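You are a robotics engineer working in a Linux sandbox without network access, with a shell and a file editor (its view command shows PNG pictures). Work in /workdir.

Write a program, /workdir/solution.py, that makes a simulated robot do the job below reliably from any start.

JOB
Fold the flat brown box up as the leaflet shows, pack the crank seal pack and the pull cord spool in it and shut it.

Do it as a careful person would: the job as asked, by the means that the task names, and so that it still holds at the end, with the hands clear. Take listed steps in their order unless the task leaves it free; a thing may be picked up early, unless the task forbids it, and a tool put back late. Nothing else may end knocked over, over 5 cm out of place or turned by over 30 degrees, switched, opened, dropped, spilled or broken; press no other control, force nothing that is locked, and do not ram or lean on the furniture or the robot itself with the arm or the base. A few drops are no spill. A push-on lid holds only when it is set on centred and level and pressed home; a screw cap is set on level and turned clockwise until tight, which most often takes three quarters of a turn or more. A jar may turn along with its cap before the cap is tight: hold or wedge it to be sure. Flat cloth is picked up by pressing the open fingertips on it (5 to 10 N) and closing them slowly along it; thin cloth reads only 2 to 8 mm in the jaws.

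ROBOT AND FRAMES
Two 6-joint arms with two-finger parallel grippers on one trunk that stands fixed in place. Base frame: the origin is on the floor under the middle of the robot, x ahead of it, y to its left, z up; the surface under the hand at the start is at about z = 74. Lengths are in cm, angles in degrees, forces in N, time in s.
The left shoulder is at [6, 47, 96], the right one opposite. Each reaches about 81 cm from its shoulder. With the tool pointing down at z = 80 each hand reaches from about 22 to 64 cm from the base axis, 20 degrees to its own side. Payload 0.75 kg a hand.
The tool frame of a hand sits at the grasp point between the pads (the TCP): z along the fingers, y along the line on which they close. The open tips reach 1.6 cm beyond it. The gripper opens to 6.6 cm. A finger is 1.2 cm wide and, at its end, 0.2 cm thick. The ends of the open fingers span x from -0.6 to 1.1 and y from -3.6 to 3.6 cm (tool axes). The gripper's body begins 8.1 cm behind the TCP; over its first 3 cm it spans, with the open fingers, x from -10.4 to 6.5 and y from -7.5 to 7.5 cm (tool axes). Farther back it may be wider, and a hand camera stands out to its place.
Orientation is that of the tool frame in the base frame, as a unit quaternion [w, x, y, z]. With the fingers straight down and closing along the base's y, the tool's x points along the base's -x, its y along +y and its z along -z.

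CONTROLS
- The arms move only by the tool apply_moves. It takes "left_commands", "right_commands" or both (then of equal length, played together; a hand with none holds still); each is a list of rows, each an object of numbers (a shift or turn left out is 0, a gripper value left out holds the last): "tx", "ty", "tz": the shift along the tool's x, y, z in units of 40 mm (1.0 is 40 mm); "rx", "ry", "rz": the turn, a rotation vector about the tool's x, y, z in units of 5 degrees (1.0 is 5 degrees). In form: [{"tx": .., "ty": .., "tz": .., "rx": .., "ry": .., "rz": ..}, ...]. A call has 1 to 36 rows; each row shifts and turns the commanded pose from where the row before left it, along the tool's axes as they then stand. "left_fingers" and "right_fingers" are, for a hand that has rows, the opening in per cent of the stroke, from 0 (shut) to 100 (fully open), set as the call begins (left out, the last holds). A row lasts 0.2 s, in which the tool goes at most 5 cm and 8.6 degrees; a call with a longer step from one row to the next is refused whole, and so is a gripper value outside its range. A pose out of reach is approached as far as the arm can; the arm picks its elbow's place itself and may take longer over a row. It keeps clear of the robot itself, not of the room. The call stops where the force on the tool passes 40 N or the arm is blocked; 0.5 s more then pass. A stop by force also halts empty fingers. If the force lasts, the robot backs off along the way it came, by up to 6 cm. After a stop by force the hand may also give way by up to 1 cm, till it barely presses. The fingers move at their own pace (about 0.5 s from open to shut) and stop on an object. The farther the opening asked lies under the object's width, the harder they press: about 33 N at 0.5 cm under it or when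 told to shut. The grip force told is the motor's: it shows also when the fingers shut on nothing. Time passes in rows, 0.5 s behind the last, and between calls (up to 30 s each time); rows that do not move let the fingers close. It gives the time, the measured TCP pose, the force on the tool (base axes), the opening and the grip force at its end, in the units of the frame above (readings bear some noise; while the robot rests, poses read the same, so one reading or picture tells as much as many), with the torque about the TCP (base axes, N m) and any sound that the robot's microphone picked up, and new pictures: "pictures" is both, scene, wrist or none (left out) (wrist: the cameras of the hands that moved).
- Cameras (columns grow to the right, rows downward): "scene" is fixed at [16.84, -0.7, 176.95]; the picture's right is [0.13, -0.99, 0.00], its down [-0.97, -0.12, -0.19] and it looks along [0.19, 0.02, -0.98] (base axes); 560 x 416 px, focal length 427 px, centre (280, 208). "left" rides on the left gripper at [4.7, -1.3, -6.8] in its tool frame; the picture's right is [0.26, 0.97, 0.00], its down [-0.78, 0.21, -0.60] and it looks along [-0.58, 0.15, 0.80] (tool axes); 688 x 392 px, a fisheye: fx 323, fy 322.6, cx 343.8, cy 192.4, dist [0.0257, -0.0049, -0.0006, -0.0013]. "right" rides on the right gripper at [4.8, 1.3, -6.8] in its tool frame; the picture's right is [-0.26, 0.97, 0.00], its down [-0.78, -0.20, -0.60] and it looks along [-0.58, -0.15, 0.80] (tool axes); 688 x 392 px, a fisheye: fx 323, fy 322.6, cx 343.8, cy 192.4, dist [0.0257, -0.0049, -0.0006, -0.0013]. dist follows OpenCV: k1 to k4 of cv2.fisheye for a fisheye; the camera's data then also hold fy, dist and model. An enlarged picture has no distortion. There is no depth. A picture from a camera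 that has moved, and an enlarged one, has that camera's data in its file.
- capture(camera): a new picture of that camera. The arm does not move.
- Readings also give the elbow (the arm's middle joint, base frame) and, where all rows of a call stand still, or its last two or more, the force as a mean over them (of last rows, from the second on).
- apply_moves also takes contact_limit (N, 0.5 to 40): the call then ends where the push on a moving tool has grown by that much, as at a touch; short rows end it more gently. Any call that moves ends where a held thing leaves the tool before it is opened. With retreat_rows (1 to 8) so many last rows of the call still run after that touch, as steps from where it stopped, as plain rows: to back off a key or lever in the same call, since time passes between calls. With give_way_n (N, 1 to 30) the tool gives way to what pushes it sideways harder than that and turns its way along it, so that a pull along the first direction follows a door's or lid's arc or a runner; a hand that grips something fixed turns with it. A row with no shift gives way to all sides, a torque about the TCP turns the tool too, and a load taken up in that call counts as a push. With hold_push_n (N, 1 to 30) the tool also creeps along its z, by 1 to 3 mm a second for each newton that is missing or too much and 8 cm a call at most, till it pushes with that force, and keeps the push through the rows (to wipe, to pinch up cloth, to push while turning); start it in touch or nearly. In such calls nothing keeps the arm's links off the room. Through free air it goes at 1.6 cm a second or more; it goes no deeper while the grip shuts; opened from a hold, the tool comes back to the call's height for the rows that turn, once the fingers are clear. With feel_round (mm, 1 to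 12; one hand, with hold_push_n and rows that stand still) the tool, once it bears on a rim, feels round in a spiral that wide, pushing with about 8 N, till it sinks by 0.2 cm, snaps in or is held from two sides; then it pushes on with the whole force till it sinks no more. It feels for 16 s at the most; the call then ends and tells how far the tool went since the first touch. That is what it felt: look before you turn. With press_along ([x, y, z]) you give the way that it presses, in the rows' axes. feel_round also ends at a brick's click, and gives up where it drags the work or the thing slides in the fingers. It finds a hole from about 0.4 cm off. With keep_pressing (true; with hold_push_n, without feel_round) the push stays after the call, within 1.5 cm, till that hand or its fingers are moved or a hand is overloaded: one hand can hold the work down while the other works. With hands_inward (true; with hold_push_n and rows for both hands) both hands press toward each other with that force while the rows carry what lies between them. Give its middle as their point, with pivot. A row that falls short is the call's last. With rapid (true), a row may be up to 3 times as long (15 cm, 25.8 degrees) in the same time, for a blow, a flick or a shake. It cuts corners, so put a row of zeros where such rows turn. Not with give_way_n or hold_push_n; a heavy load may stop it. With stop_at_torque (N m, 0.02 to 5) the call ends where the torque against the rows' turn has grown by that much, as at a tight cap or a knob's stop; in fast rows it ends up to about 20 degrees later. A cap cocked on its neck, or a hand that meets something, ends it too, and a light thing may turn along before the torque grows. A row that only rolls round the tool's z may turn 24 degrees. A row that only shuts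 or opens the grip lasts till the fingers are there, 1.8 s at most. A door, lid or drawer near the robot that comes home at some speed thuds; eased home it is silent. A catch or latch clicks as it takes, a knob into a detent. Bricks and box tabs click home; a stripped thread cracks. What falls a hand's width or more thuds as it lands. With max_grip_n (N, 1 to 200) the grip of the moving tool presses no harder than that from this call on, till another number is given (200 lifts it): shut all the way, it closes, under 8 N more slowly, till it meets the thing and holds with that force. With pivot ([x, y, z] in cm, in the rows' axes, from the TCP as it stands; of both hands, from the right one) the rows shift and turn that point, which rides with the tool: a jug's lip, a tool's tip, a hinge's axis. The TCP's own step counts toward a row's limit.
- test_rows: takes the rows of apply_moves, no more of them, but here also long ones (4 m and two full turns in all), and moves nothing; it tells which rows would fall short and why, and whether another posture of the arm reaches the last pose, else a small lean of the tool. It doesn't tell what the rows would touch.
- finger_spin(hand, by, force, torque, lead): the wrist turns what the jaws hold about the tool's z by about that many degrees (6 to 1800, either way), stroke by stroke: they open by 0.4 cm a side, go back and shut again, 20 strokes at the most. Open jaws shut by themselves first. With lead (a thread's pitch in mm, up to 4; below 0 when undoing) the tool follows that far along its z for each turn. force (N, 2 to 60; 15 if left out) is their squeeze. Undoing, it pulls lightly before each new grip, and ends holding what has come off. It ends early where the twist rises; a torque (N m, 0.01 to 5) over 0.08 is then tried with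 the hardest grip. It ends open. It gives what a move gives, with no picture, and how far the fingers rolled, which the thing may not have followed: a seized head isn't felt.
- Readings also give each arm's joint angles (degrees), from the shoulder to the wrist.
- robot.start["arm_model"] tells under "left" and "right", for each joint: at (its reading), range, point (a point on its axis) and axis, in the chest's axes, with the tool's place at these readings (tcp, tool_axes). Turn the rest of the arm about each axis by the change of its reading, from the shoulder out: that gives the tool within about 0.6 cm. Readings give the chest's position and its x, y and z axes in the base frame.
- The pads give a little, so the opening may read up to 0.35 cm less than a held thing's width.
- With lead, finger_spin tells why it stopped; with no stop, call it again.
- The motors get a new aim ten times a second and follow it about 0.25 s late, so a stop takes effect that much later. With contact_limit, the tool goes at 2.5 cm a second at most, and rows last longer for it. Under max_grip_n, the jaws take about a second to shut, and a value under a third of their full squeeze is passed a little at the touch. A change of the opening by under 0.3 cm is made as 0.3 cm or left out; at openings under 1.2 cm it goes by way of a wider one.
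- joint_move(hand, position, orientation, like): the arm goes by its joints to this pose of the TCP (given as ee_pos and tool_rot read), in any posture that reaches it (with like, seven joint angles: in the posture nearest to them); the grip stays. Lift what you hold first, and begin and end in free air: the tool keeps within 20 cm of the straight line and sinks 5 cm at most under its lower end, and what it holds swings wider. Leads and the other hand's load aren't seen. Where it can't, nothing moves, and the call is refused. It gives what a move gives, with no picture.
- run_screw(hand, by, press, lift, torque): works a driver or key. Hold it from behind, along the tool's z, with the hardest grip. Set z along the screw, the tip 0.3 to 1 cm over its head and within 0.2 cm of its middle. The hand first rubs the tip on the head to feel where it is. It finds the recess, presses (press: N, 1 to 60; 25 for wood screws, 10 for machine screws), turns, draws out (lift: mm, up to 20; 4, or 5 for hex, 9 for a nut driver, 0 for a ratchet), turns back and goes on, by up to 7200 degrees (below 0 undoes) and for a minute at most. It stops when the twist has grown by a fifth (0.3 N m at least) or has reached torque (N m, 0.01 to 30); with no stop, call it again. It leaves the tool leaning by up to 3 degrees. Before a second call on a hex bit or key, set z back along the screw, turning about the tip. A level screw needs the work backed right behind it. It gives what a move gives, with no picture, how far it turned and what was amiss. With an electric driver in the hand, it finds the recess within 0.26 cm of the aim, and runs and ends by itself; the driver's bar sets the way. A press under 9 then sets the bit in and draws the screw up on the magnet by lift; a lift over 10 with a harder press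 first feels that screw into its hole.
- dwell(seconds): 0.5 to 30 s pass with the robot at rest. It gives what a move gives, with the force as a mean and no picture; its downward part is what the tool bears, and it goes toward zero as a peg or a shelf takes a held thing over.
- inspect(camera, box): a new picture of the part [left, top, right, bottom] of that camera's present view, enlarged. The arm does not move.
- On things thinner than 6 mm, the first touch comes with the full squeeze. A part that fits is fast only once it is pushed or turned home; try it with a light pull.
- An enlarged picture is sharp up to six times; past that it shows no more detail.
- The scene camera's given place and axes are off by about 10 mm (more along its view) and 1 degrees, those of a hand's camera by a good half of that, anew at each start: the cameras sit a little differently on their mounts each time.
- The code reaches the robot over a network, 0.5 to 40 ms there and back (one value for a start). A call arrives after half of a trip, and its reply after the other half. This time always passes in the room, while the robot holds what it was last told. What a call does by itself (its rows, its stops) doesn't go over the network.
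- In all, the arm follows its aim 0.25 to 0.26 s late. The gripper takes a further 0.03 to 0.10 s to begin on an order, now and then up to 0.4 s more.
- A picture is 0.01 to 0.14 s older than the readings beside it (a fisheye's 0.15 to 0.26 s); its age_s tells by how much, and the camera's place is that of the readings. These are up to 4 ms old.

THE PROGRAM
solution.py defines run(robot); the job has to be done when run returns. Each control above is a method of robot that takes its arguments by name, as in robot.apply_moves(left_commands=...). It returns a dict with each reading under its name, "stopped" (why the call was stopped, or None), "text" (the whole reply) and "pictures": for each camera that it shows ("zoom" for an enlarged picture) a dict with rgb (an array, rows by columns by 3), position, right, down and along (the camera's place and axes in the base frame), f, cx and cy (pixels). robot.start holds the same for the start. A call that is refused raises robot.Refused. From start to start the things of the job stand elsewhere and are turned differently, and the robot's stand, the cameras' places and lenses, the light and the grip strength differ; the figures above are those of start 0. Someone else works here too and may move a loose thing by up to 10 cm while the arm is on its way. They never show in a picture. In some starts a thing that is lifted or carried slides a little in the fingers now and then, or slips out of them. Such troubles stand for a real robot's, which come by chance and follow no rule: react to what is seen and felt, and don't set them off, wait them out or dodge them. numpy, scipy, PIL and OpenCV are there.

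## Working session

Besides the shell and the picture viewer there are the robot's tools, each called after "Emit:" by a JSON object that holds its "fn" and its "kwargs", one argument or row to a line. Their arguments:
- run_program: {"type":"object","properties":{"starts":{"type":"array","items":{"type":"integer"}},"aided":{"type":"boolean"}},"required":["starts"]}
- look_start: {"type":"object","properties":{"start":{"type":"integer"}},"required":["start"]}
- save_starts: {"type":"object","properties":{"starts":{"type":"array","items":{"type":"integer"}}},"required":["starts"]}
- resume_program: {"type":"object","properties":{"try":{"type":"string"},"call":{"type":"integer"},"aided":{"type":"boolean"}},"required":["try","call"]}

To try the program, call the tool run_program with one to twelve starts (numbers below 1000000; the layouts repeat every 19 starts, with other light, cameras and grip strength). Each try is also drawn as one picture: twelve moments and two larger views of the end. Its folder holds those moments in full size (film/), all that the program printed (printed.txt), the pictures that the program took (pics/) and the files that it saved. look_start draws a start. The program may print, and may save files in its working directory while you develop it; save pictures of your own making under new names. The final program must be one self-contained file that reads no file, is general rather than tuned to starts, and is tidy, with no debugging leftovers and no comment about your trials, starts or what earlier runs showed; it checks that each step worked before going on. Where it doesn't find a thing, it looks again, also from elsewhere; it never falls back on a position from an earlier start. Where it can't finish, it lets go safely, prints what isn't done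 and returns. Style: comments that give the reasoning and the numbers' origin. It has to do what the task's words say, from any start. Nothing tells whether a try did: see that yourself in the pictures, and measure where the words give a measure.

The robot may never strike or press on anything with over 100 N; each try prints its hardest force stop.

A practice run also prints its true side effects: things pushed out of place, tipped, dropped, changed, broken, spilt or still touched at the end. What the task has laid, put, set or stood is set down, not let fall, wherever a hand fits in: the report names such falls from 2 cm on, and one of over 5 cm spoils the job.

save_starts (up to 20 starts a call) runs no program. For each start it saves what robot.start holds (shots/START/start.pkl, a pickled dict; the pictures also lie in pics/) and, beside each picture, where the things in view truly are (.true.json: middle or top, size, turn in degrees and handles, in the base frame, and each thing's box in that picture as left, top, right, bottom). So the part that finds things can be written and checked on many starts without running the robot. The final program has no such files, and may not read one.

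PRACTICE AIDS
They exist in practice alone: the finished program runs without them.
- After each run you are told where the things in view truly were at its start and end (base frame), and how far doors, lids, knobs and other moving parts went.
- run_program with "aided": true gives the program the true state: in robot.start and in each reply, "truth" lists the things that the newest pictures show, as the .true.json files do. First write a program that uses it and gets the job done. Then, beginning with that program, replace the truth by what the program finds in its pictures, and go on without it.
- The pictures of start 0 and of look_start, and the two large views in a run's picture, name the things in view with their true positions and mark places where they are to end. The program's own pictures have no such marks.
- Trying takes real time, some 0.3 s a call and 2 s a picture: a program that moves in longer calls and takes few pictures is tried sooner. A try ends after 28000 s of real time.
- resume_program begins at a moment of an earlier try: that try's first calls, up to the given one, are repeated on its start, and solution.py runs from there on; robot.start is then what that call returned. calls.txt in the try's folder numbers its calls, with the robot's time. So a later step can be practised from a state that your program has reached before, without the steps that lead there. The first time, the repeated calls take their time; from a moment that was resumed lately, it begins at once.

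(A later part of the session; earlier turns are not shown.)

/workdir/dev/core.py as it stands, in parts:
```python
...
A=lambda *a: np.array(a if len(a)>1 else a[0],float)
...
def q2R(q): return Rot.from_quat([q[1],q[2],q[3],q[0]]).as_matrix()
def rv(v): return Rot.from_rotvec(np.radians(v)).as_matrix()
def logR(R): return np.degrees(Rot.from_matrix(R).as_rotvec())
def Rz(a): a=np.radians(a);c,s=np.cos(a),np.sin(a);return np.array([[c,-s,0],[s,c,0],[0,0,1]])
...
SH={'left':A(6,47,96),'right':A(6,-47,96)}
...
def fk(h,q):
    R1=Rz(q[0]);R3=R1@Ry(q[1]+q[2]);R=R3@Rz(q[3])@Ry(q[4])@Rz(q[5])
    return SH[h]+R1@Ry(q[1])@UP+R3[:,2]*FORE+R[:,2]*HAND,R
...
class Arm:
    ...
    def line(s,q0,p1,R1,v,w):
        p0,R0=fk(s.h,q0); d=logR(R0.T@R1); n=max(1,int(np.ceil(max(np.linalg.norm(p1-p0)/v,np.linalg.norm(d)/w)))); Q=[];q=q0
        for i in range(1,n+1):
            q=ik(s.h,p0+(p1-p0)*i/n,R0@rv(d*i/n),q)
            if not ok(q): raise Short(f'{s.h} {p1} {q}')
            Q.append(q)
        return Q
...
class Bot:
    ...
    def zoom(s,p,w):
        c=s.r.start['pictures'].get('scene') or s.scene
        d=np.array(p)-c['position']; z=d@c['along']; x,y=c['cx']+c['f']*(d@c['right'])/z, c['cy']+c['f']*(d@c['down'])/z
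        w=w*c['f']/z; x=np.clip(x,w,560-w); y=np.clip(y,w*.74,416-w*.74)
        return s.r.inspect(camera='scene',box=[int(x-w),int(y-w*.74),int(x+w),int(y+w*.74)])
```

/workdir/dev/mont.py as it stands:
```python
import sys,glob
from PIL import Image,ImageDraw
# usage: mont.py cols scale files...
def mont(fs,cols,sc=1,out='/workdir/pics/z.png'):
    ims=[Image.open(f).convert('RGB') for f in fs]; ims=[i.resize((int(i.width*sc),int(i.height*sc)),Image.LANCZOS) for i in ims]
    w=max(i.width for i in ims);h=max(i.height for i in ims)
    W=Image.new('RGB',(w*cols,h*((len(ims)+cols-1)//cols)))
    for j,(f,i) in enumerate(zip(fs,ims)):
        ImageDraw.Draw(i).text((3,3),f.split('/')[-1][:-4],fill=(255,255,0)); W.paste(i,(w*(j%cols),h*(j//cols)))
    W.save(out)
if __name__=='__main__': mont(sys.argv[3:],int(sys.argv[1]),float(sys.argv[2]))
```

Emit:
{"fn": "run_program", "kwargs": {
  "starts": [3,4]
}}

```text
start 3: the program ran to its end; ended at 124 s after 35 calls; force stops 0; side effects: none; picture: runs/006_start3/film.png
truly, at the start (base frame, cm): flat brown box middle [30.8, 4.0, 74.1], turned 22.0 degrees; crank seal pack middle [26.7, -27.8, 74.9], turned 113.0 degrees; flat brown box inside top [30.7, 4.2, 74.3], turned 22.0 degrees; pull cord spool middle [47.9, -21.7, 75.0], turned 159.0 degrees; flat brown box right side middle [41.5, 8.4, 74.1], turned to -0.0 degrees (shut 90.0, open 0.0); flat brown box back wall middle [26.8, 13.8, 74.1], turned to -0.0 degrees (shut 90.0, open 0.0); flat brown box right back ear middle [37.6, 17.9, 74.1], turned to 0.0 degrees (shut 90.0, open 0.0); flat brown box front wall middle [34.8, -5.7, 74.1], turned to -0.0 degrees (shut 90.0, open 0.0); flat brown box right front ear middle [45.4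, -1.0, 74.1], turned to -0.0 degrees (shut 90.0, open 0.0); flat brown box inner wall middle [37.3, -11.7, 74.1], turned to -0.0 degrees (shut 90.0, open 0.0); flat brown box wall top middle [36.1, -8.7, 74.1], turned to -0.0 degrees (shut 90.0, open 0.0); flat brown box left side middle [20.1, -0.4, 74.1], turned to -0.0 degrees (shut 90.0, open 0.0); flat brown box left back ear middle [16.2, 9.1, 74.1], turned to 0.0 degrees (shut 90.0, open 0.0); flat brown box lid middle [23.0, 23.1, 74.1], turned to -0.0 degrees (shut 90.0, open 0.0); flat brown box left front ear middle [24.0, -9.8, 74.1], turned to -0.0 degrees (shut 90.0, open 0.0); flat brown box right lid wing middle [32.4, 27.4, 74.1], turned to 0.0 degrees (shut 90.0, open 0.0)
truly, at the end (base frame, cm): flat brown box middle [26.0, 6.0, 74.2], turned 27.0 degrees; crank seal pack middle [26.7, -27.8, 74.9], turned 113.0 degrees; flat brown box inside top [26.0, 6.1, 74.3], turned 27.0 degrees; pull cord spool middle [47.9, -21.7, 75.0], turned 159.0 degrees; flat brown box right lid wing middle [25.8, 29.4, 74.2], turned to 0.0 degrees (shut 90.0, open 0.0); flat brown box right back ear middle [31.7, 20.3, 74.2], turned to 0.3 degrees (shut 90.0, open 0.0); flat brown box lid middle [16.7, 24.4, 74.2], turned to -0.0 degrees (shut 90.0, open 0.0); flat brown box back wall middle [21.3, 15.4, 74.2], turned to -0.0 degrees (shut 90.0, open 0.0); flat brown box lid flap middle [12.4, 32.9, 74.1], turned to 0.0 degrees (shut 90.0, open 0.0); flat brown box right side middle [36.4, 11.2, 74.2], turned to -0.1 degrees (shut 90.0, open 0.0); flat brown box inner wall middle [33.7, -9.2, 74.2], turned to 0.0 degrees (shut 90.0, open 0.0); flat brown box wall top middle [32.3, -6.4, 74.2], turned to 0.0 degrees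 (shut 90.0, open 0.0); flat brown box left front ear middle [20.4, -8.4, 74.2], turned to 0.1 degrees (shut 90.0, open 0.0); flat brown box front wall middle [30.8, -3.5, 74.2], turned to 0.0 degrees (shut 90.0, open 0.0); flat brown box left back ear middle [11.1, 9.9, 74.2], turned to 0.2 degrees (shut 90.0, open 0.0); flat brown box right front ear middle [41.0, 2.0, 74.2], turned to 0.5 degrees (shut 90.0, open 0.0)
truly, parts that move: flat brown box right side turns from 90 (shut) to 0 (open) degrees: -0 at the start, -0.1 to -0 on the way, -0.1 at the end; flat brown box back wall turns from 90 (shut) to 0 (open) degrees: -0 at the start, -0 to -0 on the way, -0 at the end; flat brown box right back ear turns from 90 (shut) to 0 (open) degrees: 0 at the start, 0 to 0.3 on the way, 0.3 at the end; flat brown box front wall turns from 90 (shut) to 0 (open) degrees: -0 at the start, -0 to -0 on the way, 0 at the end; flat brown box right front ear turns from 90 (shut) to 0 (open) degrees: -0 at the start, -0 to 0.5 on the way, 0.5 at the end; flat brown box inner wall turns from 90 (shut) to 0 (open) degrees: -0 at the start, -0 to -0 on the way, 0 at the end; flat brown box wall top turns from 90 (shut) to 0 (open) degrees: -0 at the start, -0 to -0 on the way, 0 at the end; flat brown box left side turns from 90 (shut) to 0 (open) degrees: -0 at the start, -0 to -0 on the way, 0 at the end

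start 4: the program ran to its end; ended at 124 s after 35 calls; force stops 0; side effects: none; picture: runs/006_start4/film.png
truly, at the start (base frame, cm): flat brown box middle [33.0, 7.2, 74.1], turned 9.0 degrees; crank seal pack middle [44.0, -25.8, 74.9], turned 48.0 degrees; flat brown box inside top [33.0, 7.4, 74.3], turned 9.0 degrees; pull cord spool middle [31.3, -23.2, 75.0], turned 32.0 degrees; flat brown box inner wall middle [35.8, -9.6, 74.1], turned to -0.0 degrees (shut 90.0, open 0.0); flat brown box wall top middle [35.3, -6.4, 74.1], turned to -0.0 degrees (shut 90.0, open 0.0); flat brown box front wall middle [34.7, -3.2, 74.1], turned to -0.0 degrees (shut 90.0, open 0.0); flat brown box left front ear middle [23.3, -4.8, 74.1], turned to -0.0 degrees (shut 90.0, open 0.0); flat brown box right front ear middle [46.1, -1.0, 74.1], turned to -0.0 degrees (shut 90.0, open 0.0); flat brown box back wall middle [31.3, 17.7, 74.1], turned to -0.0 degrees (shut 90.0, open 0.0); flat brown box right side middle [44.4, 9.1, 74.1], turned to -0.0 degrees (shut 90.0, open 0.0); flat brown box right back ear middle [42.8, 19.2, 74.1], turned to 0.0 degrees (shut 90.0, open 0.0); flat brown box left side middle [21.6, 5.4, 74.1], turned to -0.0 degrees (shut 90.0, open 0.0); flat brown box left back ear middle [20.0, 15.5, 74.1], turned to 0.0 degrees (shut 90.0, open 0.0); flat brown box lid middle [29.7, 27.6, 74.1], turned to 0.0 degrees (shut 90.0, open 0.0); flat brown box right lid wing middle [39.9, 29.6, 74.1], turned to 0.0 degrees (shut 90.0, open 0.0)
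truly, at the end (base frame, cm): flat brown box middle [24.7, 11.2, 74.2], turned 14.0 degrees; crank seal pack middle [44.0, -25.8, 74.9], turned 48.0 degrees; flat brown box inside top [24.6, 11.4, 74.3], turned 14.0 degrees; pull cord spool middle [31.3, -23.2, 75.0], turned 32.0 degrees; flat brown box right lid wing middle [29.8, 34.0, 74.2], turned to 0.1 degrees (shut 90.0, open 0.0); flat brown box right back ear middle [33.5, 23.9, 74.2], turned to 1.3 degrees (shut 90.0, open 0.0); flat brown box lid middle [19.8, 31.2, 74.2], turned to -0.0 degrees (shut 90.0, open 0.0); flat brown box back wall middle [22.2, 21.5, 74.2], turned to 0.0 degrees (shut 90.0, open 0.0); flat brown box lid flap middle [17.5, 40.6, 74.2], turned to 0.0 degrees (shut 90.0, open 0.0); flat brown box right side middle [35.9, 13.9, 74.2], turned to -0.0 degrees (shut 90.0, open 0.0); flat brown box left back ear middle [11.0, 18.4, 74.2], turned to 0.3 degrees (shut 90.0, open 0.0); flat brown box inner wall middle [28.7, -5.3, 74.2], turned to 0.0 degrees (shut 90.0, open 0.0); flat brown box wall top middle [28.0, -2.2, 74.2], turned to 0.0 degrees (shut 90.0, open 0.0); flat brown box left side middle [13.4, 8.5, 74.2], turned to 0.2 degrees (shut 90.0, open 0.0); flat brown box right front ear middle [38.3, 4.0, 74.2], turned to 1.0 degrees (shut 90.0, open 0.0); flat brown box front wall middle [27.2, 0.9, 74.2], turned to 0.0 degrees (shut 90.0, open 0.0)
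truly, parts that move: flat brown box inner wall turns from 90 (shut) to 0 (open) degrees: -0 at the start, -0 to -0 on the way, 0 at the end; flat brown box wall top turns from 90 (shut) to 0 (open) degrees: -0 at the start, -0 to -0 on the way, 0 at the end; flat brown box front wall turns from 90 (shut) to 0 (open) degrees: -0 at the start, -0 to -0 on the way, 0 at the end; flat brown box left front ear turns from 90 (shut) to 0 (open) degrees: -0 at the start, -0 to 0.1 on the way, 0.1 at the end; flat brown box right front ear turns from 90 (shut) to 0 (open) degrees: -0 at the start, -0 to 1 on the way, 1 at the end; flat brown box back wall turns from 90 (shut) to 0 (open) degrees: -0 at the start, -0 to -0 on the way, 0 at the end; flat brown box right side turns from 90 (shut) to 0 (open) degrees: -0 at the start, -0 to -0 on the way, -0 at the end; flat brown box right back ear turns from 90 (shut) to 0 (open) degrees: 0 at the start, 0 to 1.3 on the way, 1.3 at the end
```

```bash
cd /workdir; ls -la --time-style=full-iso runs/006_start3/pics/000_left.png runs/006_start3/hist.pkl runs/006_start4/pics/000_left.png runs/006_start4/hist.pkl | cut -c24-; grep STOP runs/006_*/log.txt; cd dev; python3 -c "
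from core import *
for s in (3,4):
  H=pickle.load(open(f'../runs/006_start{s}/hist.pkl','rb'))
  for h in SH:
    E=np.array([c[h]['q']-c[h]['qc'] for c,r in H if h in c]); D=np.array([c[h]['dirn'] for c,r in H if h in c])
    print(s,h)
    for sg in(1,-1): print(' ',sg,[ '%.2f±%.2f'%(np.median(E[D[:,j]==sg,j]),E[D[:,j]==sg,j].std()) for j in range(6)])
    print('  pos err',np.array([np.linalg.norm(fk(h,c[h]['q'])[0]-fk(h,c[h]['des'])[0]) for c,r in H if h in c]))
"; cd ..; python3 dev/mont.py 6 0.45 runs/006_start4/pics/0*_left.png runs/006_start4/pics/0*_right.png
```

```text
t 26684895 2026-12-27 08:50:06.907128767 +0000 runs/006_start3/hist.pkl
t   302149 1970-01-01 00:00:00.000000000 +0000 runs/006_start3/pics/000_left.png
t 26684810 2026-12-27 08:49:58.395129149 +0000 runs/006_start4/hist.pkl
t   307792 1970-01-01 00:00:00.000000000 +0000 runs/006_start4/pics/000_left.png
runs/006_start3/log.txt:STOP 
runs/006_start4/log.txt:STOP 
3 left
  1 ['-0.12±11.47', '4.24±11.23', '-0.45±13.36', '-52.93±32.82', '-7.95±18.25', '-30.27±35.23']
  -1 ['15.54±13.28', '1.09±6.89', '0.61±21.25', '-51.37±29.60', '-1.02±12.42', '-32.61±23.52']
  pos err [ 0.41  0.25  0.2   0.17  7.79  5.61 15.65 12.73  7.61 10.55  9.46 12.29 17.45  6.73 15.32  8.43  5.79  0.47]
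3 right
  1 ['-0.23±0.07', '-0.17±0.16', '-0.25±0.26', '-0.64±0.27', '-0.07±0.20', '-0.25±0.32']
  -1 ['0.04±0.07', '1.78±0.46', '0.67±0.33', '-0.33±0.17', '0.28±0.16', '0.22±0.16']
  pos err [0.24 0.79 0.78 0.8  0.6  0.99 0.91 0.61 0.54 0.89 0.67 1.05 0.57 1.1  0.87 1.2  0.56 0.14]
4 left
  1 ['-0.21±11.42', '4.71±11.59', '-0.59±13.78', '-52.78±32.81', '-7.37±19.41', '-30.19±34.98']
  -1 ['15.53±13.25', '2.05±6.92', '-0.49±21.94', '-51.11±29.93', '-1.12±12.70', '-32.83±23.10']
  pos err [ 0.2   0.35  0.37  0.12  7.72  5.56 15.57 12.65  7.63  9.4   9.57 12.56 17.62  6.98 15.43  8.66  5.43  0.91]
4 right
  1 ['-0.22±0.04', '-0.20±0.10', '-0.32±0.18', '-0.60±0.36', '-0.05±0.16', '0.08±0.41']
  -1 ['0.03±0.07', '2.04±0.47', '0.18±0.21', '-0.32±0.25', '0.20±0.17', '0.31±0.14']
  pos err [0.13 0.49 0.53 0.85 0.48 0.94 1.01 0.44 0.53 0.92 0.52 1.05 0.47 1.03 0.55 1.37 0.46 0.09]
```

View /workdir/pics/z.png

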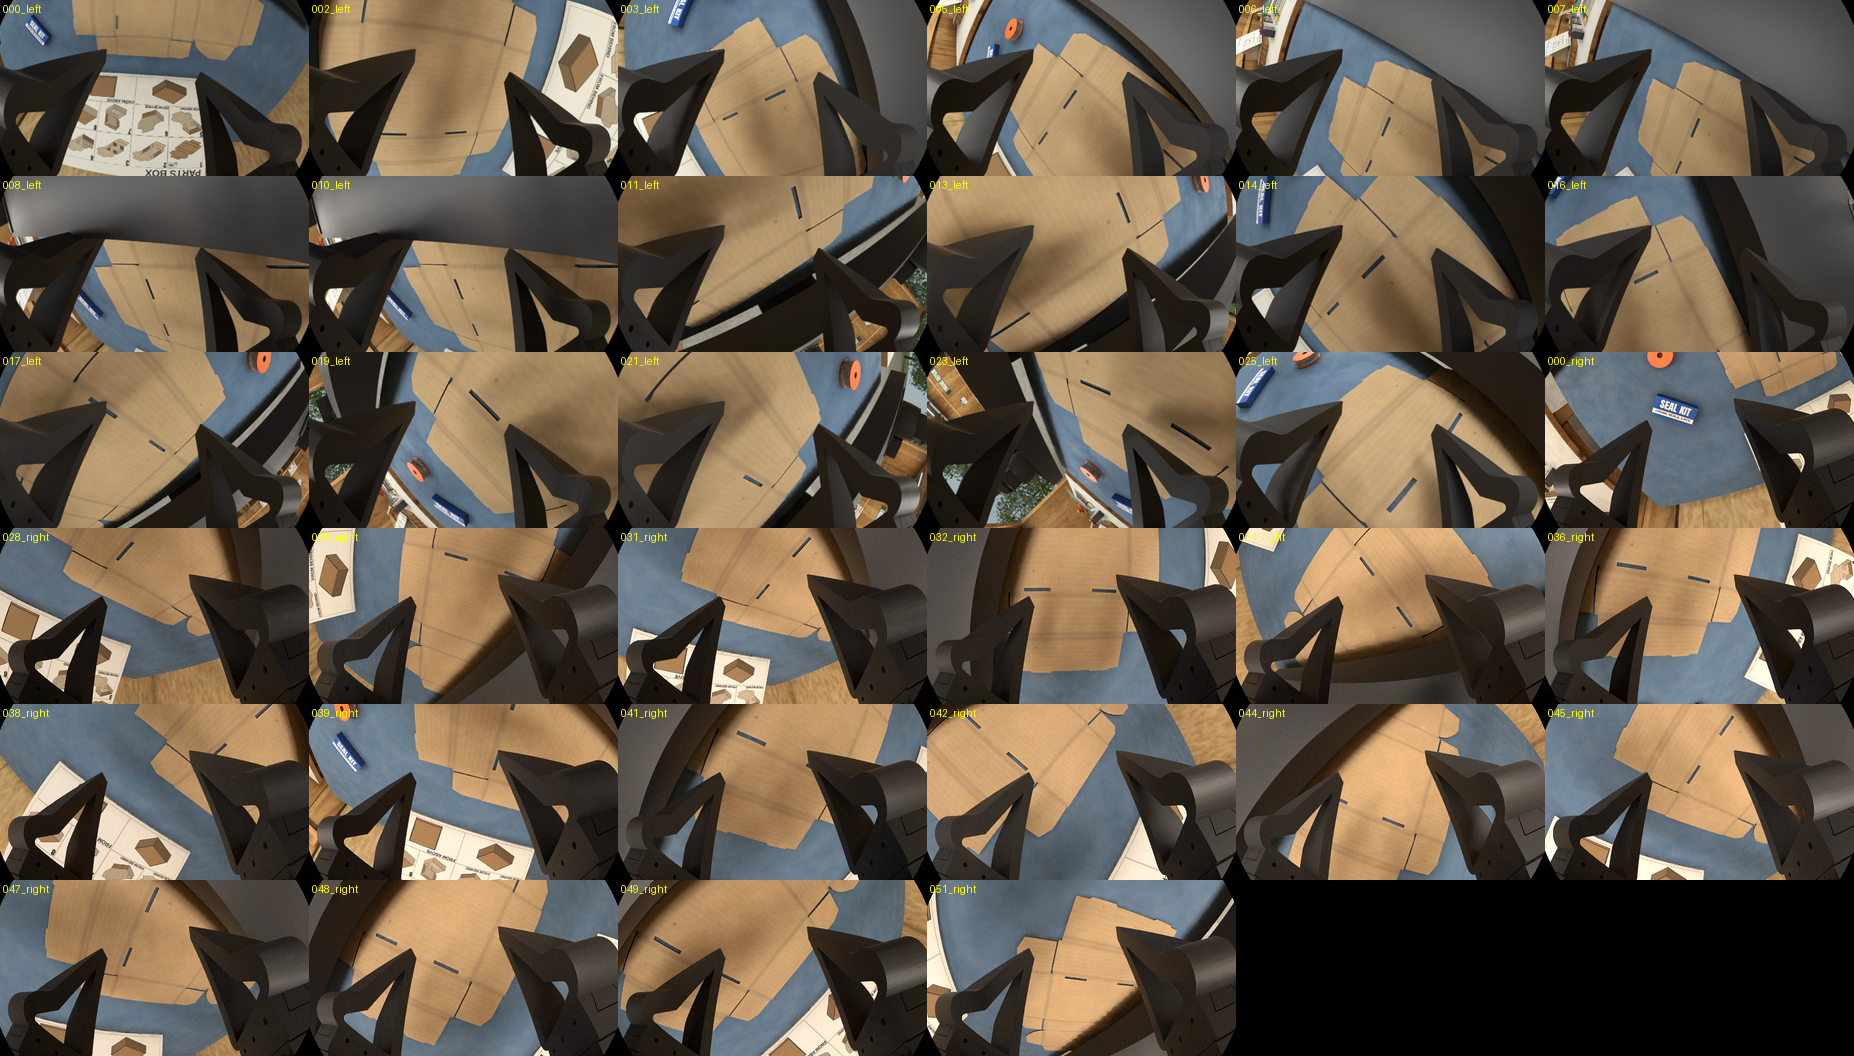

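```bash
cd /workdir/dev; python3 -c "
from core import *
H=pickle.load(open(f'../runs/006_start4/hist.pkl','rb'))
for i,(c,r) in enumerate(H):
    ex=[l for l in r['text'].split('\n') if not l.startswith(('left_','right_','time_s','chest','left joints','right joints'))]
    if i<12 or i>24 and i<30:
      for h in c: print(i,h,c[h]['des'],c[h]['q'],r['stopped'],[e[:330] for e in ex if 'picture' not in e[:20]])
"
```

```text
0 left [-35.31 -10.95 113.69   0.    77.26 -35.31] [-35.42 -11.38 113.8   -0.19  77.05 -35.25] None []
0 right [ 35.31 -10.95 113.69   0.    77.26  35.31] [ 35.18 -11.49 114.27   0.09  76.73  35.17] None []
1 left [-62.1   33.4   89.9   22.53  71.04   6.2 ] [-62.01  33.7   89.23  22.42  70.97   6.27] None []
2 left [-62.86  24.51  97.72 -26.94  30.56 -98.19] [-62.8   24.62  98.02 -26.7   30.56 -97.95] None []
3 left [-54.88  20.53 121.83 -94.13  34.28   2.56] [-55.02  20.41 121.79 -93.21  34.05   1.64] None []
4 left [-75.76  35.28  78.    28.91  84.37 -18.94] [-57.1   22.09 116.91 -80.94  39.28  -0.07] None ["left hand out of reach, approached as far as the arm can: row 3 (row 3: the arm would meet the robot's body; short by 1.1 cm and 6.0 degrees)"]
5 left [-62.58  31.63  85.73  -8.64  70.54  17.37] [-57.11  22.18 116.9  -80.93  39.43   0.24] None ["left hand out of reach, approached as far as the arm can: row 1 (row 1: the arm would meet the robot's body; short by 0.6 cm and 7.0 degrees)"]
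6 left [-59.21  31.65  94.73  17.57  30.64  75.6 ] [-60.3   23.7  118.11 -57.31  27.49  13.59] None ["left hand out of reach, approached as far as the arm can: row 7 (row 7: the arm would meet the robot's body; short by 0.5 cm and 3.0 degrees)"]
7 left [-56.22  33.17  83.92   2.26  69.33  87.09] [-60.32  23.71 118.2  -57.35  27.35  13.65] None ["left hand out of reach, approached as far as the arm can: row 1 (row 1: the arm would meet the robot's body; short by 1.8 cm and 8.0 degrees)"]
8 left [ -71.33   44.22   65.57   11.36   79.71 -128.22] [ -48.18   38.02   93.1   -40.92   51.2  -175.29] None ['left hand out of reach, approached as far as the arm can: row 27 (row 27: joint 6 at its end (1 is at the shoulder); short by 0.2 cm and 3.0 degrees)']
9 left [-48.71  20.53 108.13 -32.2   26.84 -68.71] [ -57.97   24.08  120.66  -39.34    7.49 -172.79] None ['left hand out of reach, approached as far as the arm can: row 6 (row 6: joint 6 at its end (1 is at the shoulder); short by 1.3 cm and 5.0 degrees)']
10 left [-57.5   20.87 113.79  -6.59  24.41  13.5 ] [-61.13  31.78 104.69 -44.85  22.77 -59.29] None []
11 left [-63.3   18.93 104.01   1.42  64.16 -30.78] [-51.1   29.99 100.58 -65.01  51.94 -70.51] None []
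25 right [ 72.98  44.67  61.02 -18.73  82.25  35.93] [ 72.82  45.51  60.48 -18.95  82.42  35.71] None ['stops so far: 1']
26 right [64.18 31.24 92.63 19.49 42.25 79.7 ] [64.   31.98 92.92 19.02 42.04 79.68] None ['stops so far: 1']
27 right [44.27 48.5  70.22 63.04 60.76 18.13] [44.18 49.2  69.68 62.73 60.68 18.26] None ['stops so far: 1']
28 right [52.81 34.76 91.68 71.97 52.14 32.92] [52.7  35.58 91.82 71.3  51.76 33.21] None ['stops so far: 1']
29 right [ 58.58  42.59  60.72  11.94  83.47 -12.75] [ 58.4   43.47  59.83  11.65  83.97 -12.58] None ['stops so far: 1']
```

```bash
cd /workdir/dev
cat > vis.py <<'E'
from core import *
import cv2
from scipy.ndimage import map_coordinates
HALF=[(0,-19.77),(3.0,-19.77),(3.25,-20.07),(6.3,-20.07),(6.52,-19.77),(8.05,-19.77),(8.36,-13.5),(8.8,-13.5),(8.97,-13.3),(13.22,-13.3),(14.22,-11.3),(14.22,-7.4),(14.42,-7.4),(14.42,7.42),(14.22,7.42),(14.22,11.33),(13.2,13.33),(8.97,13.33),(8.62,13.55),(8.22,13.6),(8.22,14.15),(9.15,14.35),(10.0,14.9),(11.1,16.03),(12.12,17.6),(13.12,19.57),(13.12,25.1),(8.22,27.07),(8.2,27.75),(7.7,27.78),(6.5,32.67),(0,32.67)]
OUT=np.array(HALF[1:-1]+[(-u,v) for u,v in HALF[-2:0:-1]])
SLOTS=[np.array([(s*4.765+a*1.835,-6.98+b*.24) for a,b in((-1,-1),(-1,1),(1,1),(1,-1))]) for s in(1,-1)]
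def samples(poly,step=.6,margin=.25):
    P=[];N=[]
    for a,b in zip(poly,np.roll(poly,-1,0)):
        L=np.linalg.norm(b-a)
        if L<.9: continue
        t=(b-a)/L
        for s in np.linspace(margin,L-margin,max(2,int(L/step))): P.append(a+t*s);N.append([t[1],-t[0]])
    return np.array(P),np.array(N)
class Cam:
    def __init__(s,pic):
        s.pic=pic; s.p=A(pic['position']); s.R=Rot.from_matrix(np.array([pic['right'],pic['down'],pic['along']]).T).as_matrix()
        s.f=A(pic['f'],pic.get('fy',pic['f'])); s.c=A(pic['cx'],pic['cy'])-.5; s.k=pic.get('dist') if pic.get('model')=='fisheye' else None
        s.rgb=np.asarray(pic['rgb'],np.float32); s.h,s.w=s.rgb.shape[:2]
        g=cv2.GaussianBlur(s.rgb,(0,0),.7); s.sum=g.sum(2); s.warm=(g[...,0]-g[...,2])/(s.sum+30); s.rb=g[...,0]-g[...,2]
    def pix(s,d):
        if s.k is None: return s.c+s.f*d[...,:2]/np.maximum(d[...,2:],1e-3)
        r=np.maximum(np.hypot(d[...,0],d[...,1]),1e-9); t=np.minimum(np.arctan2(r,d[...,2]),1.6); t2=t*t; k=s.k
        return s.c+s.f*d[...,:2]*(t*(1+t2*(k[0]+t2*(k[1]+t2*(k[2]+t2*k[3]))))/r)[...,None]
    def project(s,P,pose=None):
        p,R=pose or (s.p,s.R); return s.pix((P-p)@R)
    def ray(s,px):
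        m=(np.asarray(px,float)-s.c)/s.f
        if s.k is None: d=np.concatenate([m,np.ones_like(m[...,:1])],-1); return d/np.linalg.norm(d,axis=-1,keepdims=True)
        r=np.maximum(np.linalg.norm(m,axis=-1),1e-9); t=r.copy(); k=s.k
        for _ in range(6): t2=t*t; t=r/(1+t2*(k[0]+t2*(k[1]+t2*(k[2]+t2*k[3]))))
        return np.concatenate([m*(np.sin(t)/r)[...,None],np.cos(t)[...,None]],-1)
    def at(s,img,px,cval=0): return map_coordinates(img,[px[...,1],px[...,0]],order=1,cval=cval)
FP,FN=[np.vstack(x) for x in zip(samples(OUT),*[samples(s) for s in SLOTS])]
def edges(cam,pose,P,N,reach):
    """P,N 3d sample points (top face) and outward normals"""
    x=cam.project(P,pose); T=np.cross(N,[0,0,1.]); t=cam.project(P+.05*T,pose)-x; n=np.c_[t[:,1],-t[:,0]]; n/=np.linalg.norm(n,axis=1)[:,None]+1e-9
    n*=np.sign(((cam.project(P+.05*N,pose)-x)*n).sum(1))[:,None]
    P2=P-[0,0,.27]; x2=cam.project(P2,pose); low=((x2-x)*n).sum(1)>0; P=np.where(low[:,None],P2,P); x=np.where(low[:,None],x2,x)
    s=np.arange(-reach-3,reach+3.01,.5); px=x[:,None]+s[None,:,None]*n[:,None]
    w=cam.at(cam.warm,px,np.nan); 
    k=5; inn,out=w[:,:-2*k],w[:,2*k:]
    g=np.nan_to_num((w[:,k-2:-k-2]-w[:,k+2:-k+2])*(inn>.1)*(out<-.03))
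    j=(g*np.exp(-.5*(s[k:-k]/reach)**2)).argmax(1); i=np.arange(len(P)); good=(g[i,j]>.06)
    rb=cam.at(cam.rb,px); d=np.maximum(rb[:,k-1:-k-1]-rb[:,k+1:-k+1],0); win=np.abs(np.arange(d.shape[1])[None]-j[:,None])<=4; d=(d*win)**2
    off=(d*s[k:-k]).sum(1)/(d.sum(1)+1e-9)
    return P[good],(x+off[:,None]*n)[good],n[good]
def bump(pose,x): return pose[0]+x[:3],rv(x[3:])@pose[1]
def fitcam(cam,P,N,pose,reaches=(25,25,15,10,6,3,3)):
    x=np.zeros(6); W=np.diag(1/A(1,1,1,4,4,4))
    for reach in reaches:
        Q,m,n=edges(cam,bump(pose,x),P,N,reach)
        if len(Q)<10: return None
        for _ in range(4):
            res=lambda x:((cam.project(Q,bump(pose,x))-m)*n).sum(1)
            r=res(x); Jm=np.array([(res(x+1e-3*e)-r)/1e-3 for e in np.eye(6)]).T
            sg=max(.5,reach/5); w=1/(sg*sg+r*r)/3
            H=Jm.T@(Jm*w[:,None])+W@W; x=x-np.linalg.solve(H,Jm.T@(w*r)+W@W@x)
    return x,len(Q),np.median(np.abs(r)),np.sqrt(np.diag(np.linalg.inv(H))),(Q,m,n)
def flat(box):
    R=Rz(box[2]); return np.c_[FP,np.full(len(FP),74.28)]@R.T+[box[0],box[1],0],np.c_[FN,np.zeros(len(FN))]@R.T
def draw(cam,pose,P,m=None):
    im=cv2.resize(cam.rgb.astype('u1'),None,fx=2,fy=2)
    for x in cam.project(P,pose): 
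        if np.abs(x).max()<2000: cv2.circle(im,tuple(np.int32(2*x+1)),1,(255,0,0),-1)
    if m is not None:
        for x in m: cv2.circle(im,tuple(np.int32(2*x+1)),1,(0,255,0),-1)
    return im[...,::-1]
E
cat > t1.py <<'E'
from vis import *
for st,box in((4,(24.68,11.2,14.2)),(3,(26.0,6.0,26.8))):
  H=pickle.load(open(f'../runs/006_start{st}/hist.pkl','rb')); P,N=flat(box); ims=[]; data=[]
  for c,r in H:
    if 'right' in r['pictures']:
        cam=Cam(r['pictures']['right']); f=fitcam(cam,P,N,(cam.p,cam.R))
        if f is None: continue
        R=q2R(r['right_tool_rot']); tip=A(r['right_ee_pos'])+1.6*R[:,2]
        pose=bump((cam.p,cam.R),f[0]); d=pose[0]+pose[1]@cam.R.T@(tip-cam.p)-tip
        print(np.round(c['right']['q']),'tip',d,'rot',f[0][3:],'tool',R.T@f[0][3:],f[1],'%.2f'%f[2],f[3].max().round(2))
        ims.append(draw(cam,pose,P,f[4][1])); data.append((c['right'],{k:v for k,v in r.items() if k!='pictures'},{k:v for k,v in cam.pic.items() if k!='rgb'},f))
  pickle.dump(data,open(f'cal{st}.pkl','wb'))
cv2.imwrite('../pics/z.png',cv2.resize(np.vstack([np.hstack(ims[:2]),np.hstack(ims[2:4])]),None,fx=.6,fy=.6,interpolation=cv2.INTER_AREA))
E
python3 t1.py
```

```text
[ 67.  36.  77.   1.  52. -12.] tip [-1.17  0.5   1.31] rot [ 3.13  1.24 -5.41] tool [-0.31 -2.57  5.82] 100 0.21 0.38
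[ 73.  47.  53. -16.  80. -62.] tip [-1.11  0.44  0.9 ] rot [ 4.26  0.97 -4.29] tool [ 1.3  -2.97  5.2 ] 78 0.12 0.53
[ 63.  25.  98.   8.  43. -12.] tip [-0.9   0.73  1.51] rot [ 2.63  0.83 -5.44] tool [-0.22 -2.56  5.54] 100 0.18 0.32
[ 65.  31.  91.  17.  36. 104.] tip [0.4  0.72 1.8 ] rot [ 2.43  2.14 -5.4 ] tool [-1.73  1.66  5.83] 76 0.12 0.44
[ 75.  29.  93. -33.  47. -76.] tip [-1.08  0.    0.86] rot [ 5.    2.39 -4.  ] tool [ 2.37 -2.03  6.08] 95 0.19 0.47
[ 71.  29.  98. -20.  27. 123.] tip [-0.4   0.89  1.82] rot [ 3.7   3.42 -4.44] tool [-0.92  2.14  6.3 ] 84 0.25 0.37
[ 63.  43.  61. -15.  78.  -4.] tip [-1.15  0.95  0.83] rot [ 4.97  0.19 -4.05] tool [-2.16 -3.45  4.96] 61 0.13 0.65
[ 73.  46.  60. -19.  82.  36.] tip [-1.28  1.42  0.83] rot [ 4.04  0.61 -3.82] tool [-3.2  -0.72  4.54] 62 0.17 0.55
[64. 32. 93. 19. 42. 80.] tip [0.14 1.09 1.69] rot [ 1.82  1.04 -5.33] tool [-2.35  0.5   5.21] 72 0.15 0.49
[44. 49. 70. 63. 61. 18.] tip [0.85 0.18 1.46] rot [-1.5   2.42 -5.08] tool [-1.2  -2.15  5.28] 107 0.18 0.36
[53. 36. 92. 71. 52. 33.] tip [1.34 0.2  1.12] rot [-0.92  2.36 -4.67] tool [-2.14 -1.06  4.75] 85 0.15 0.53
[ 58.  43.  60.  12.  84. -13.] tip [-0.83  1.16  1.44] rot [ 1.46 -0.06 -5.91] tool [-0.94 -2.65  5.4 ] 107 0.16 0.38
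[65. 35. 78. 11. 62.  0.] tip [-0.77  1.03  1.54] rot [ 1.63  0.93 -5.8 ] tool [-1.21 -1.98  5.64] 113 0.19 0.25
[57. 49. 59. 29. 63. 75.] tip [0.54 1.   1.58] rot [ 0.67  1.81 -5.5 ] tool [-2.12  0.68  5.38] 89 0.25 0.3
[71. 41. 75. -3. 37. 82.] tip [-0.47  1.04  1.74] rot [ 3.06  3.05 -5.02] tool [-1.93  0.91  6.27] 113 0.29 0.2
[ 52.  48.  58.   5.  80. -90.] tip [-0.44  0.38  1.06] rot [ 2.54 -0.43 -5.53] tool [ 2.66 -1.91  5.15] 92 0.13 0.24
[ 67.  36.  77.   1.  52. -12.] tip [ 0.03  0.95 -0.25] rot [-1.7  -5.48  8.86] tool [  3.2    0.14 -10.06] 96 0.18 0.59
[ 73.  47.  53. -16.  80. -62.] tip [ 0.1   1.1  -0.08] rot [-2.34 -3.54  8.05] tool [ 2.67  3.18 -8.1 ] 70 0.13 0.29
[ 63.  25.  98.   8.  42. -12.] tip [ 0.04  0.89 -0.34] rot [-1.47 -5.43  9.64] tool [  2.84   0.21 -10.79] 116 0.15 0.27
[ 65.  31.  92.  17.  36. 104.] tip [-0.24  0.54 -0.59] rot [-1.84 -5.69  8.89] tool [ -0.09  -2.33 -10.46] 79 0.10 0.29
[ 75.  29.  94. -33.  47. -76.] tip [-0.31  1.62  0.11] rot [-3.24 -3.95  9.32] tool [  1.71   2.39 -10.22] 98 0.14 0.3
[ 71.  29.  98. -19.  27. 122.] tip [-0.25  1.1  -0.09] rot [-2.95 -5.57  8.98] tool [ -0.99  -1.14 -10.87] 98 0.16 0.25
[ 63.  43.  61. -15.  78.  -4.] tip [ 0.46  0.93 -0.07] rot [-2.65 -3.57  8.32] tool [ 4.78 -0.82 -8.09] 78 0.09 0.45
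[ 73.  45.  61. -19.  82.  36.] tip [0.6  1.   0.24] rot [-2.83 -2.67  8.33] tool [ 3.39 -3.05 -7.99] 87 0.19 0.29
[64. 32. 93. 19. 42. 80.] tip [-0.11  0.34 -0.72] rot [-1.23 -5.43  9.55] tool [  0.85  -2.87 -10.64] 99 0.18 0.18
[44. 49. 70. 63. 61. 18.] tip [-1.12  0.32 -1.8 ] rot [-0.81 -7.78  6.75] tool [ 4.46 -1.11 -9.24] 93 0.19 0.66
[52. 36. 92. 71. 52. 33.] tip [-1.1   0.32 -1.52] rot [ 0.02 -7.37  7.29] tool [ 3.77 -1.65 -9.52] 71 0.15 0.33
[ 58.  43.  60.  12.  84. -12.] tip [ 0.21  0.53 -0.74] rot [-0.38 -3.9   8.03] tool [ 4.45  0.71 -7.71] 120 0.16 0.31
[65. 36. 78. 11. 62. -0.] tip [ 0.23  0.65 -0.54] rot [-0.77 -4.76  8.98] tool [ 3.85 -0.06 -9.44] 112 0.17 0.28
[57. 49. 60. 29. 63. 74.] tip [-0.21  0.2  -1.21] rot [-0.69 -6.08  8.  ] tool [ 1.53 -3.81 -9.2 ] 92 0.18 0.16
[71. 41. 76. -3. 37. 81.] tip [-0.23  0.85 -0.29] rot [-1.98 -6.29  8.49] tool [ -0.02  -2.15 -10.53] 80 0.16 0.29
[ 52.  49.  58.   5.  80. -90.] tip [-0.04  0.51 -0.59] rot [-1.08 -3.44  8.43] tool [ 0.72  4.37 -8.03] 70 0.12 0.27
```

View /workdir/pics/z.png

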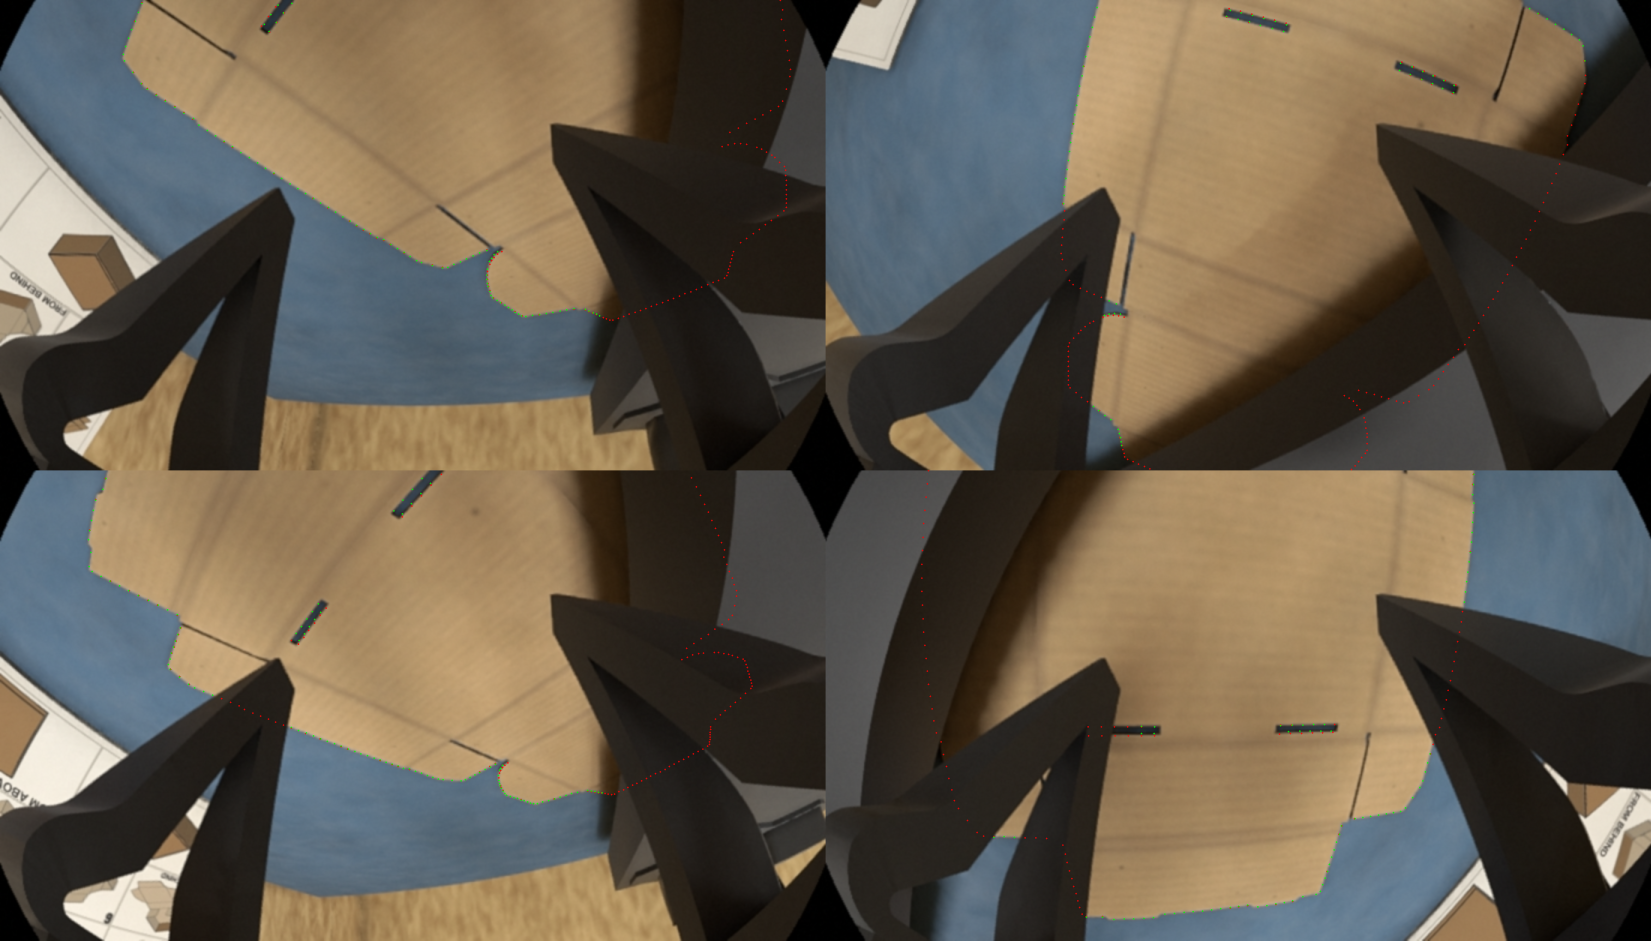

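```bash
cd /workdir/dev; cat > t2.py <<'E'
from vis import *
from scipy.optimize import least_squares
def grav(h,q):
    # gravity torque shapes on each joint (unit: rough N m)
    R1=Rz(q[0]);R2=R1@Ry(q[1]);R3=R1@Ry(q[1]+q[2]);R4=R3@Rz(q[3]);R5=R4@Ry(q[4]);R=R5@Rz(q[5])
    E=R2@UP;W=E+R3[:,2]*FORE
    ms=[(.8,R2@A(2,0,20),1),(.85,E+R3[:,2]*16,2),(.9,W+R@A(-1,0,8),5)]
    ax=[(A(0,0,0),A(0,0,1)),(A(0,0,0),R1[:,1]),(E,R1[:,1]),(W,R3[:,2]),(W,R4[:,1]),(W,R[:,2])]
    return np.array([sum(np.cross(c-o,[0,0,-9.8*m/100])@a for m,c,l in ms if l>=j) for j,(o,a) in enumerate(ax)])
if __name__=='__main__':
  for st in(4,3):
    D=pickle.load(open(f'cal{st}.pkl','rb')); h='right'
    obs=[]
    for c,r,pic,f in D:
        pic['rgb']=np.zeros((4,4,3)); cam=Cam(pic); p,R=fk(h,c['q']); obs.append((c,cam,R.T@(cam.p-p),R.T@cam.R,f,grav(h,c['q'])))
    print('mount',np.mean([o[2] for o in obs],0),np.std([o[2] for o in obs],0))
    cp=np.mean([o[2] for o in obs],0); cR=Rot.from_matrix([o[3] for o in obs]).mean().as_matrix()
    def pose(x,o):
        q=o[0]['q']+x[:6]+x[12:18]*o[5]+x[18:24]*o[0]['dirn']+x[24:30]*np.tanh(o[5]/.05); p,R=fk(h,q); p=p+x[30:33]
        return p+R@(cp+x[6:9]),R@rv(x[9:12])@cR
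    for name,sig in(('off+mount',[3]*6+[.6]*3+[1]*3+[0]*21),('+base',[3]*6+[.6]*3+[1]*3+[0]*18+[.5]*3),('+grav',[3]*6+[.6]*3+[1]*3+[0,.3,.5,2,2,5]+[0]*15),('+dir',[3]*6+[.6]*3+[1]*3+[0,.3,.5,2,2,5]+[.5]*6+[0]*9),('+play',[3]*6+[.6]*3+[1]*3+[0,.3,.5,2,2,5]+[.5]*6+[0,0,0,.5,.5,.5]+[0]*3),('all',[3]*6+[.6]*3+[1]*3+[0,.3,.5,2,2,5]+[.5]*6+[0,0,0,.5,.5,.5]+[.5]*3)):
        sig=A(sig); on=sig>0
        def full(y): x=np.zeros(33); x[on]=y*sig[on]; return x
        def res(y):
            x=full(y); out=[y]
            for o in obs:
                Q,m,n=o[4][4]; out.append(((o[1].project(Q,pose(x,o))-m)*n).sum(1)/2)
            return np.concatenate(out)
        s=least_squares(res,np.zeros(on.sum()),loss='soft_l1'); x=full(s.x)
        d=[]
        for o in obs:
            a=pose(x,o); b=bump((o[1].p,o[1].R),o[4][0]); t=cR.T@(A(0,0,1.6)-cp); d.append(np.r_[a[0]+a[1]@t-b[0]-b[1]@t,logR(a[1]@b[1].T)])
        print(st,name,'px',np.median(np.abs(s.fun[on.sum():]*2)).round(2),'tip/rot rms',np.sqrt(np.mean(np.square(d),0)))
        print('   off',x[:6],'mount',x[6:12],'\n   grav',x[12:18],'dir',x[18:24],'play',x[27:30],'base',x[30:])
E
python3 t2.py
```

```text
mount [ 4.78  1.21 -6.75] [0.08 0.1  0.05]
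4 off+mount px 0.82 tip/rot rms [0.16 0.15 0.09 0.55 0.45 0.27]
   off [ 0.19  0.31 -0.3   1.59 -1.89  4.63] mount [ 0.27  0.73 -1.31  0.21 -0.33  0.19] 
   grav [0. 0. 0. 0. 0. 0.] dir [0. 0. 0. 0. 0. 0.] play [0. 0. 0.] base [0. 0. 0.]
4 +base px 0.54 tip/rot rms [0.13 0.1  0.07 0.43 0.46 0.3 ]
   off [-0.08  0.47 -0.81  1.54 -1.95  4.55] mount [ 0.11  0.8  -1.18  0.4  -0.06  0.18] 
   grav [0. 0. 0. 0. 0. 0.] dir [0. 0. 0. 0. 0. 0.] play [0. 0. 0.] base [-0.5  -0.27 -0.01]
4 +grav px 0.61 tip/rot rms [0.13 0.11 0.09 0.42 0.33 0.32]
   off [ 0.18 -0.41 -0.89  1.67 -2.15  4.71] mount [ 0.2   0.74 -1.05  0.3  -0.29  0.19] 
   grav [ 0.    0.02  0.33  0.72 -0.3  -7.12] dir [0. 0. 0. 0. 0. 0.] play [0. 0. 0.] base [0. 0. 0.]
4 +dir px 0.55 tip/rot rms [0.12 0.09 0.08 0.42 0.3  0.26]
   off [ 0.16 -0.45 -0.54  1.73 -2.21  4.66] mount [ 0.2   0.75 -1.07  0.32 -0.21  0.19] 
   grav [ 0.    0.02  0.25  0.51 -0.34 -5.24] dir [-0.01 -0.08 -0.1  -0.11 -0.03 -0.12] play [0. 0. 0.] base [0. 0. 0.]
4 +play px 0.55 tip/rot rms [0.11 0.08 0.08 0.4  0.29 0.25]
   off [ 0.16 -0.61 -0.51  1.74 -2.21  4.64] mount [ 0.19  0.73 -1.03  0.29 -0.18  0.19] 
   grav [ 0.    0.02  0.27  1.21 -0.47 -1.56] dir [-0.01 -0.09 -0.11 -0.12 -0.04 -0.12] play [-0.13  0.04 -0.13] base [0. 0. 0.]
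4 all px 0.51 tip/rot rms [0.12 0.07 0.08 0.4  0.37 0.26]
   off [-0.13 -0.06 -1.02  1.58 -2.14  4.49] mount [ 0.13  0.77 -1.07  0.36 -0.07  0.18] 
   grav [ 0.    0.    0.23  0.49 -0.42 -1.47] dir [-0.02 -0.06 -0.06 -0.12 -0.04 -0.16] play [-0.06  0.06 -0.08] base [-0.48 -0.12 -0.03]
mount [ 4.77  1.29 -6.72] [0.06 0.06 0.03]
3 off+mount px 0.49 tip/rot rms [0.08 0.07 0.06 0.19 0.25 0.18]
   off [ 1.77  0.92 -1.12 -4.21 -0.28 -5.48] mount [-0.24 -0.15  0.23  0.23 -0.29 -0.28] 
   grav [0. 0. 0. 0. 0. 0.] dir [0. 0. 0. 0. 0. 0.] play [0. 0. 0.] base [0. 0. 0.]
3 +base px 0.46 tip/rot rms [0.08 0.05 0.05 0.15 0.27 0.11]
   off [ 1.25  0.74 -0.83 -4.33 -0.34 -5.88] mount [-0.22 -0.19  0.17  0.19 -0.27 -0.28] 
   grav [0. 0. 0. 0. 0. 0.] dir [0. 0. 0. 0. 0. 0.] play [0. 0. 0.] base [-0.47  0.37 -0.05]
3 +grav px 0.49 tip/rot rms [0.08 0.07 0.05 0.18 0.25 0.18]
   off [ 1.77  0.54 -0.36 -4.23 -0.25 -5.51] mount [-0.25 -0.15  0.25  0.18 -0.26 -0.28] 
   grav [ 0.    0.04 -0.22  0.12  0.37  2.14] dir [0. 0. 0. 0. 0. 0.] play [0. 0. 0.] base [0. 0. 0.]
3 +dir px 0.45 tip/rot rms [0.08 0.08 0.05 0.18 0.25 0.2 ]
   off [ 1.76  0.84 -0.38 -4.2  -0.29 -5.53] mount [-0.25 -0.16  0.21  0.18 -0.23 -0.28] 
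   grav [ 0.    0.01 -0.21 -0.13  0.17  2.33] dir [-0.04 -0.   -0.03 -0.08 -0.03 -0.07] play [0. 0. 0.] base [0. 0. 0.]
3 +play px 0.42 tip/rot rms [0.07 0.08 0.05 0.18 0.27 0.18]
   off [ 1.76  0.91 -0.58 -4.19 -0.28 -5.53] mount [-0.25 -0.16  0.22  0.19 -0.23 -0.28] 
   grav [ 0.    0.   -0.16  0.05  0.83  3.33] dir [-0.04  0.01 -0.01 -0.08 -0.   -0.06] play [-0.04 -0.13  0.  ] base [0. 0. 0.]
3 all px 0.35 tip/rot rms [0.08 0.06 0.05 0.17 0.24 0.11]
   off [ 1.24 -0.04  0.19 -4.32 -0.36 -5.92] mount [-0.24 -0.2   0.24  0.14 -0.21 -0.28] 
   grav [ 0.    0.05 -0.2   0.2   0.81  1.05] dir [-0.01 -0.02 -0.03 -0.06 -0.   -0.03] play [ 0.   -0.09 -0.  ] base [-0.45  0.43 -0.14]
```

```bash
cd /workdir/dev
python3 -c "
import cv2,numpy as np
ims=[]
for f in ['../runs/006_start3/pics/032_right.png','../runs/006_start3/pics/002_left.png']:
    im=cv2.imread(f)[60:392,0:688]; im=(255*(im/255.)**.6).astype('u1'); im=cv2.resize(im,None,fx=2.2,fy=2.2,interpolation=cv2.INTER_CUBIC)
    for x in range(0,688,50): cv2.putText(im,str(x),(int(x*2.2),12),0,.4,(0,0,255)); cv2.line(im,(int((x+.5)*2.2),12),(int((x+.5)*2.2),22),(0,0,255))
    for y in range(100,392,50): cv2.putText(im,str(y),(12,int((y-60)*2.2)),0,.4,(0,0,255)); cv2.line(im,(0,int((y-59.5)*2.2)),(10,int((y-59.5)*2.2)),(0,0,255))
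    ims.append(im)
cv2.imwrite('../pics/z.png',np.vstack(ims))"
```

```text
(no output)
```

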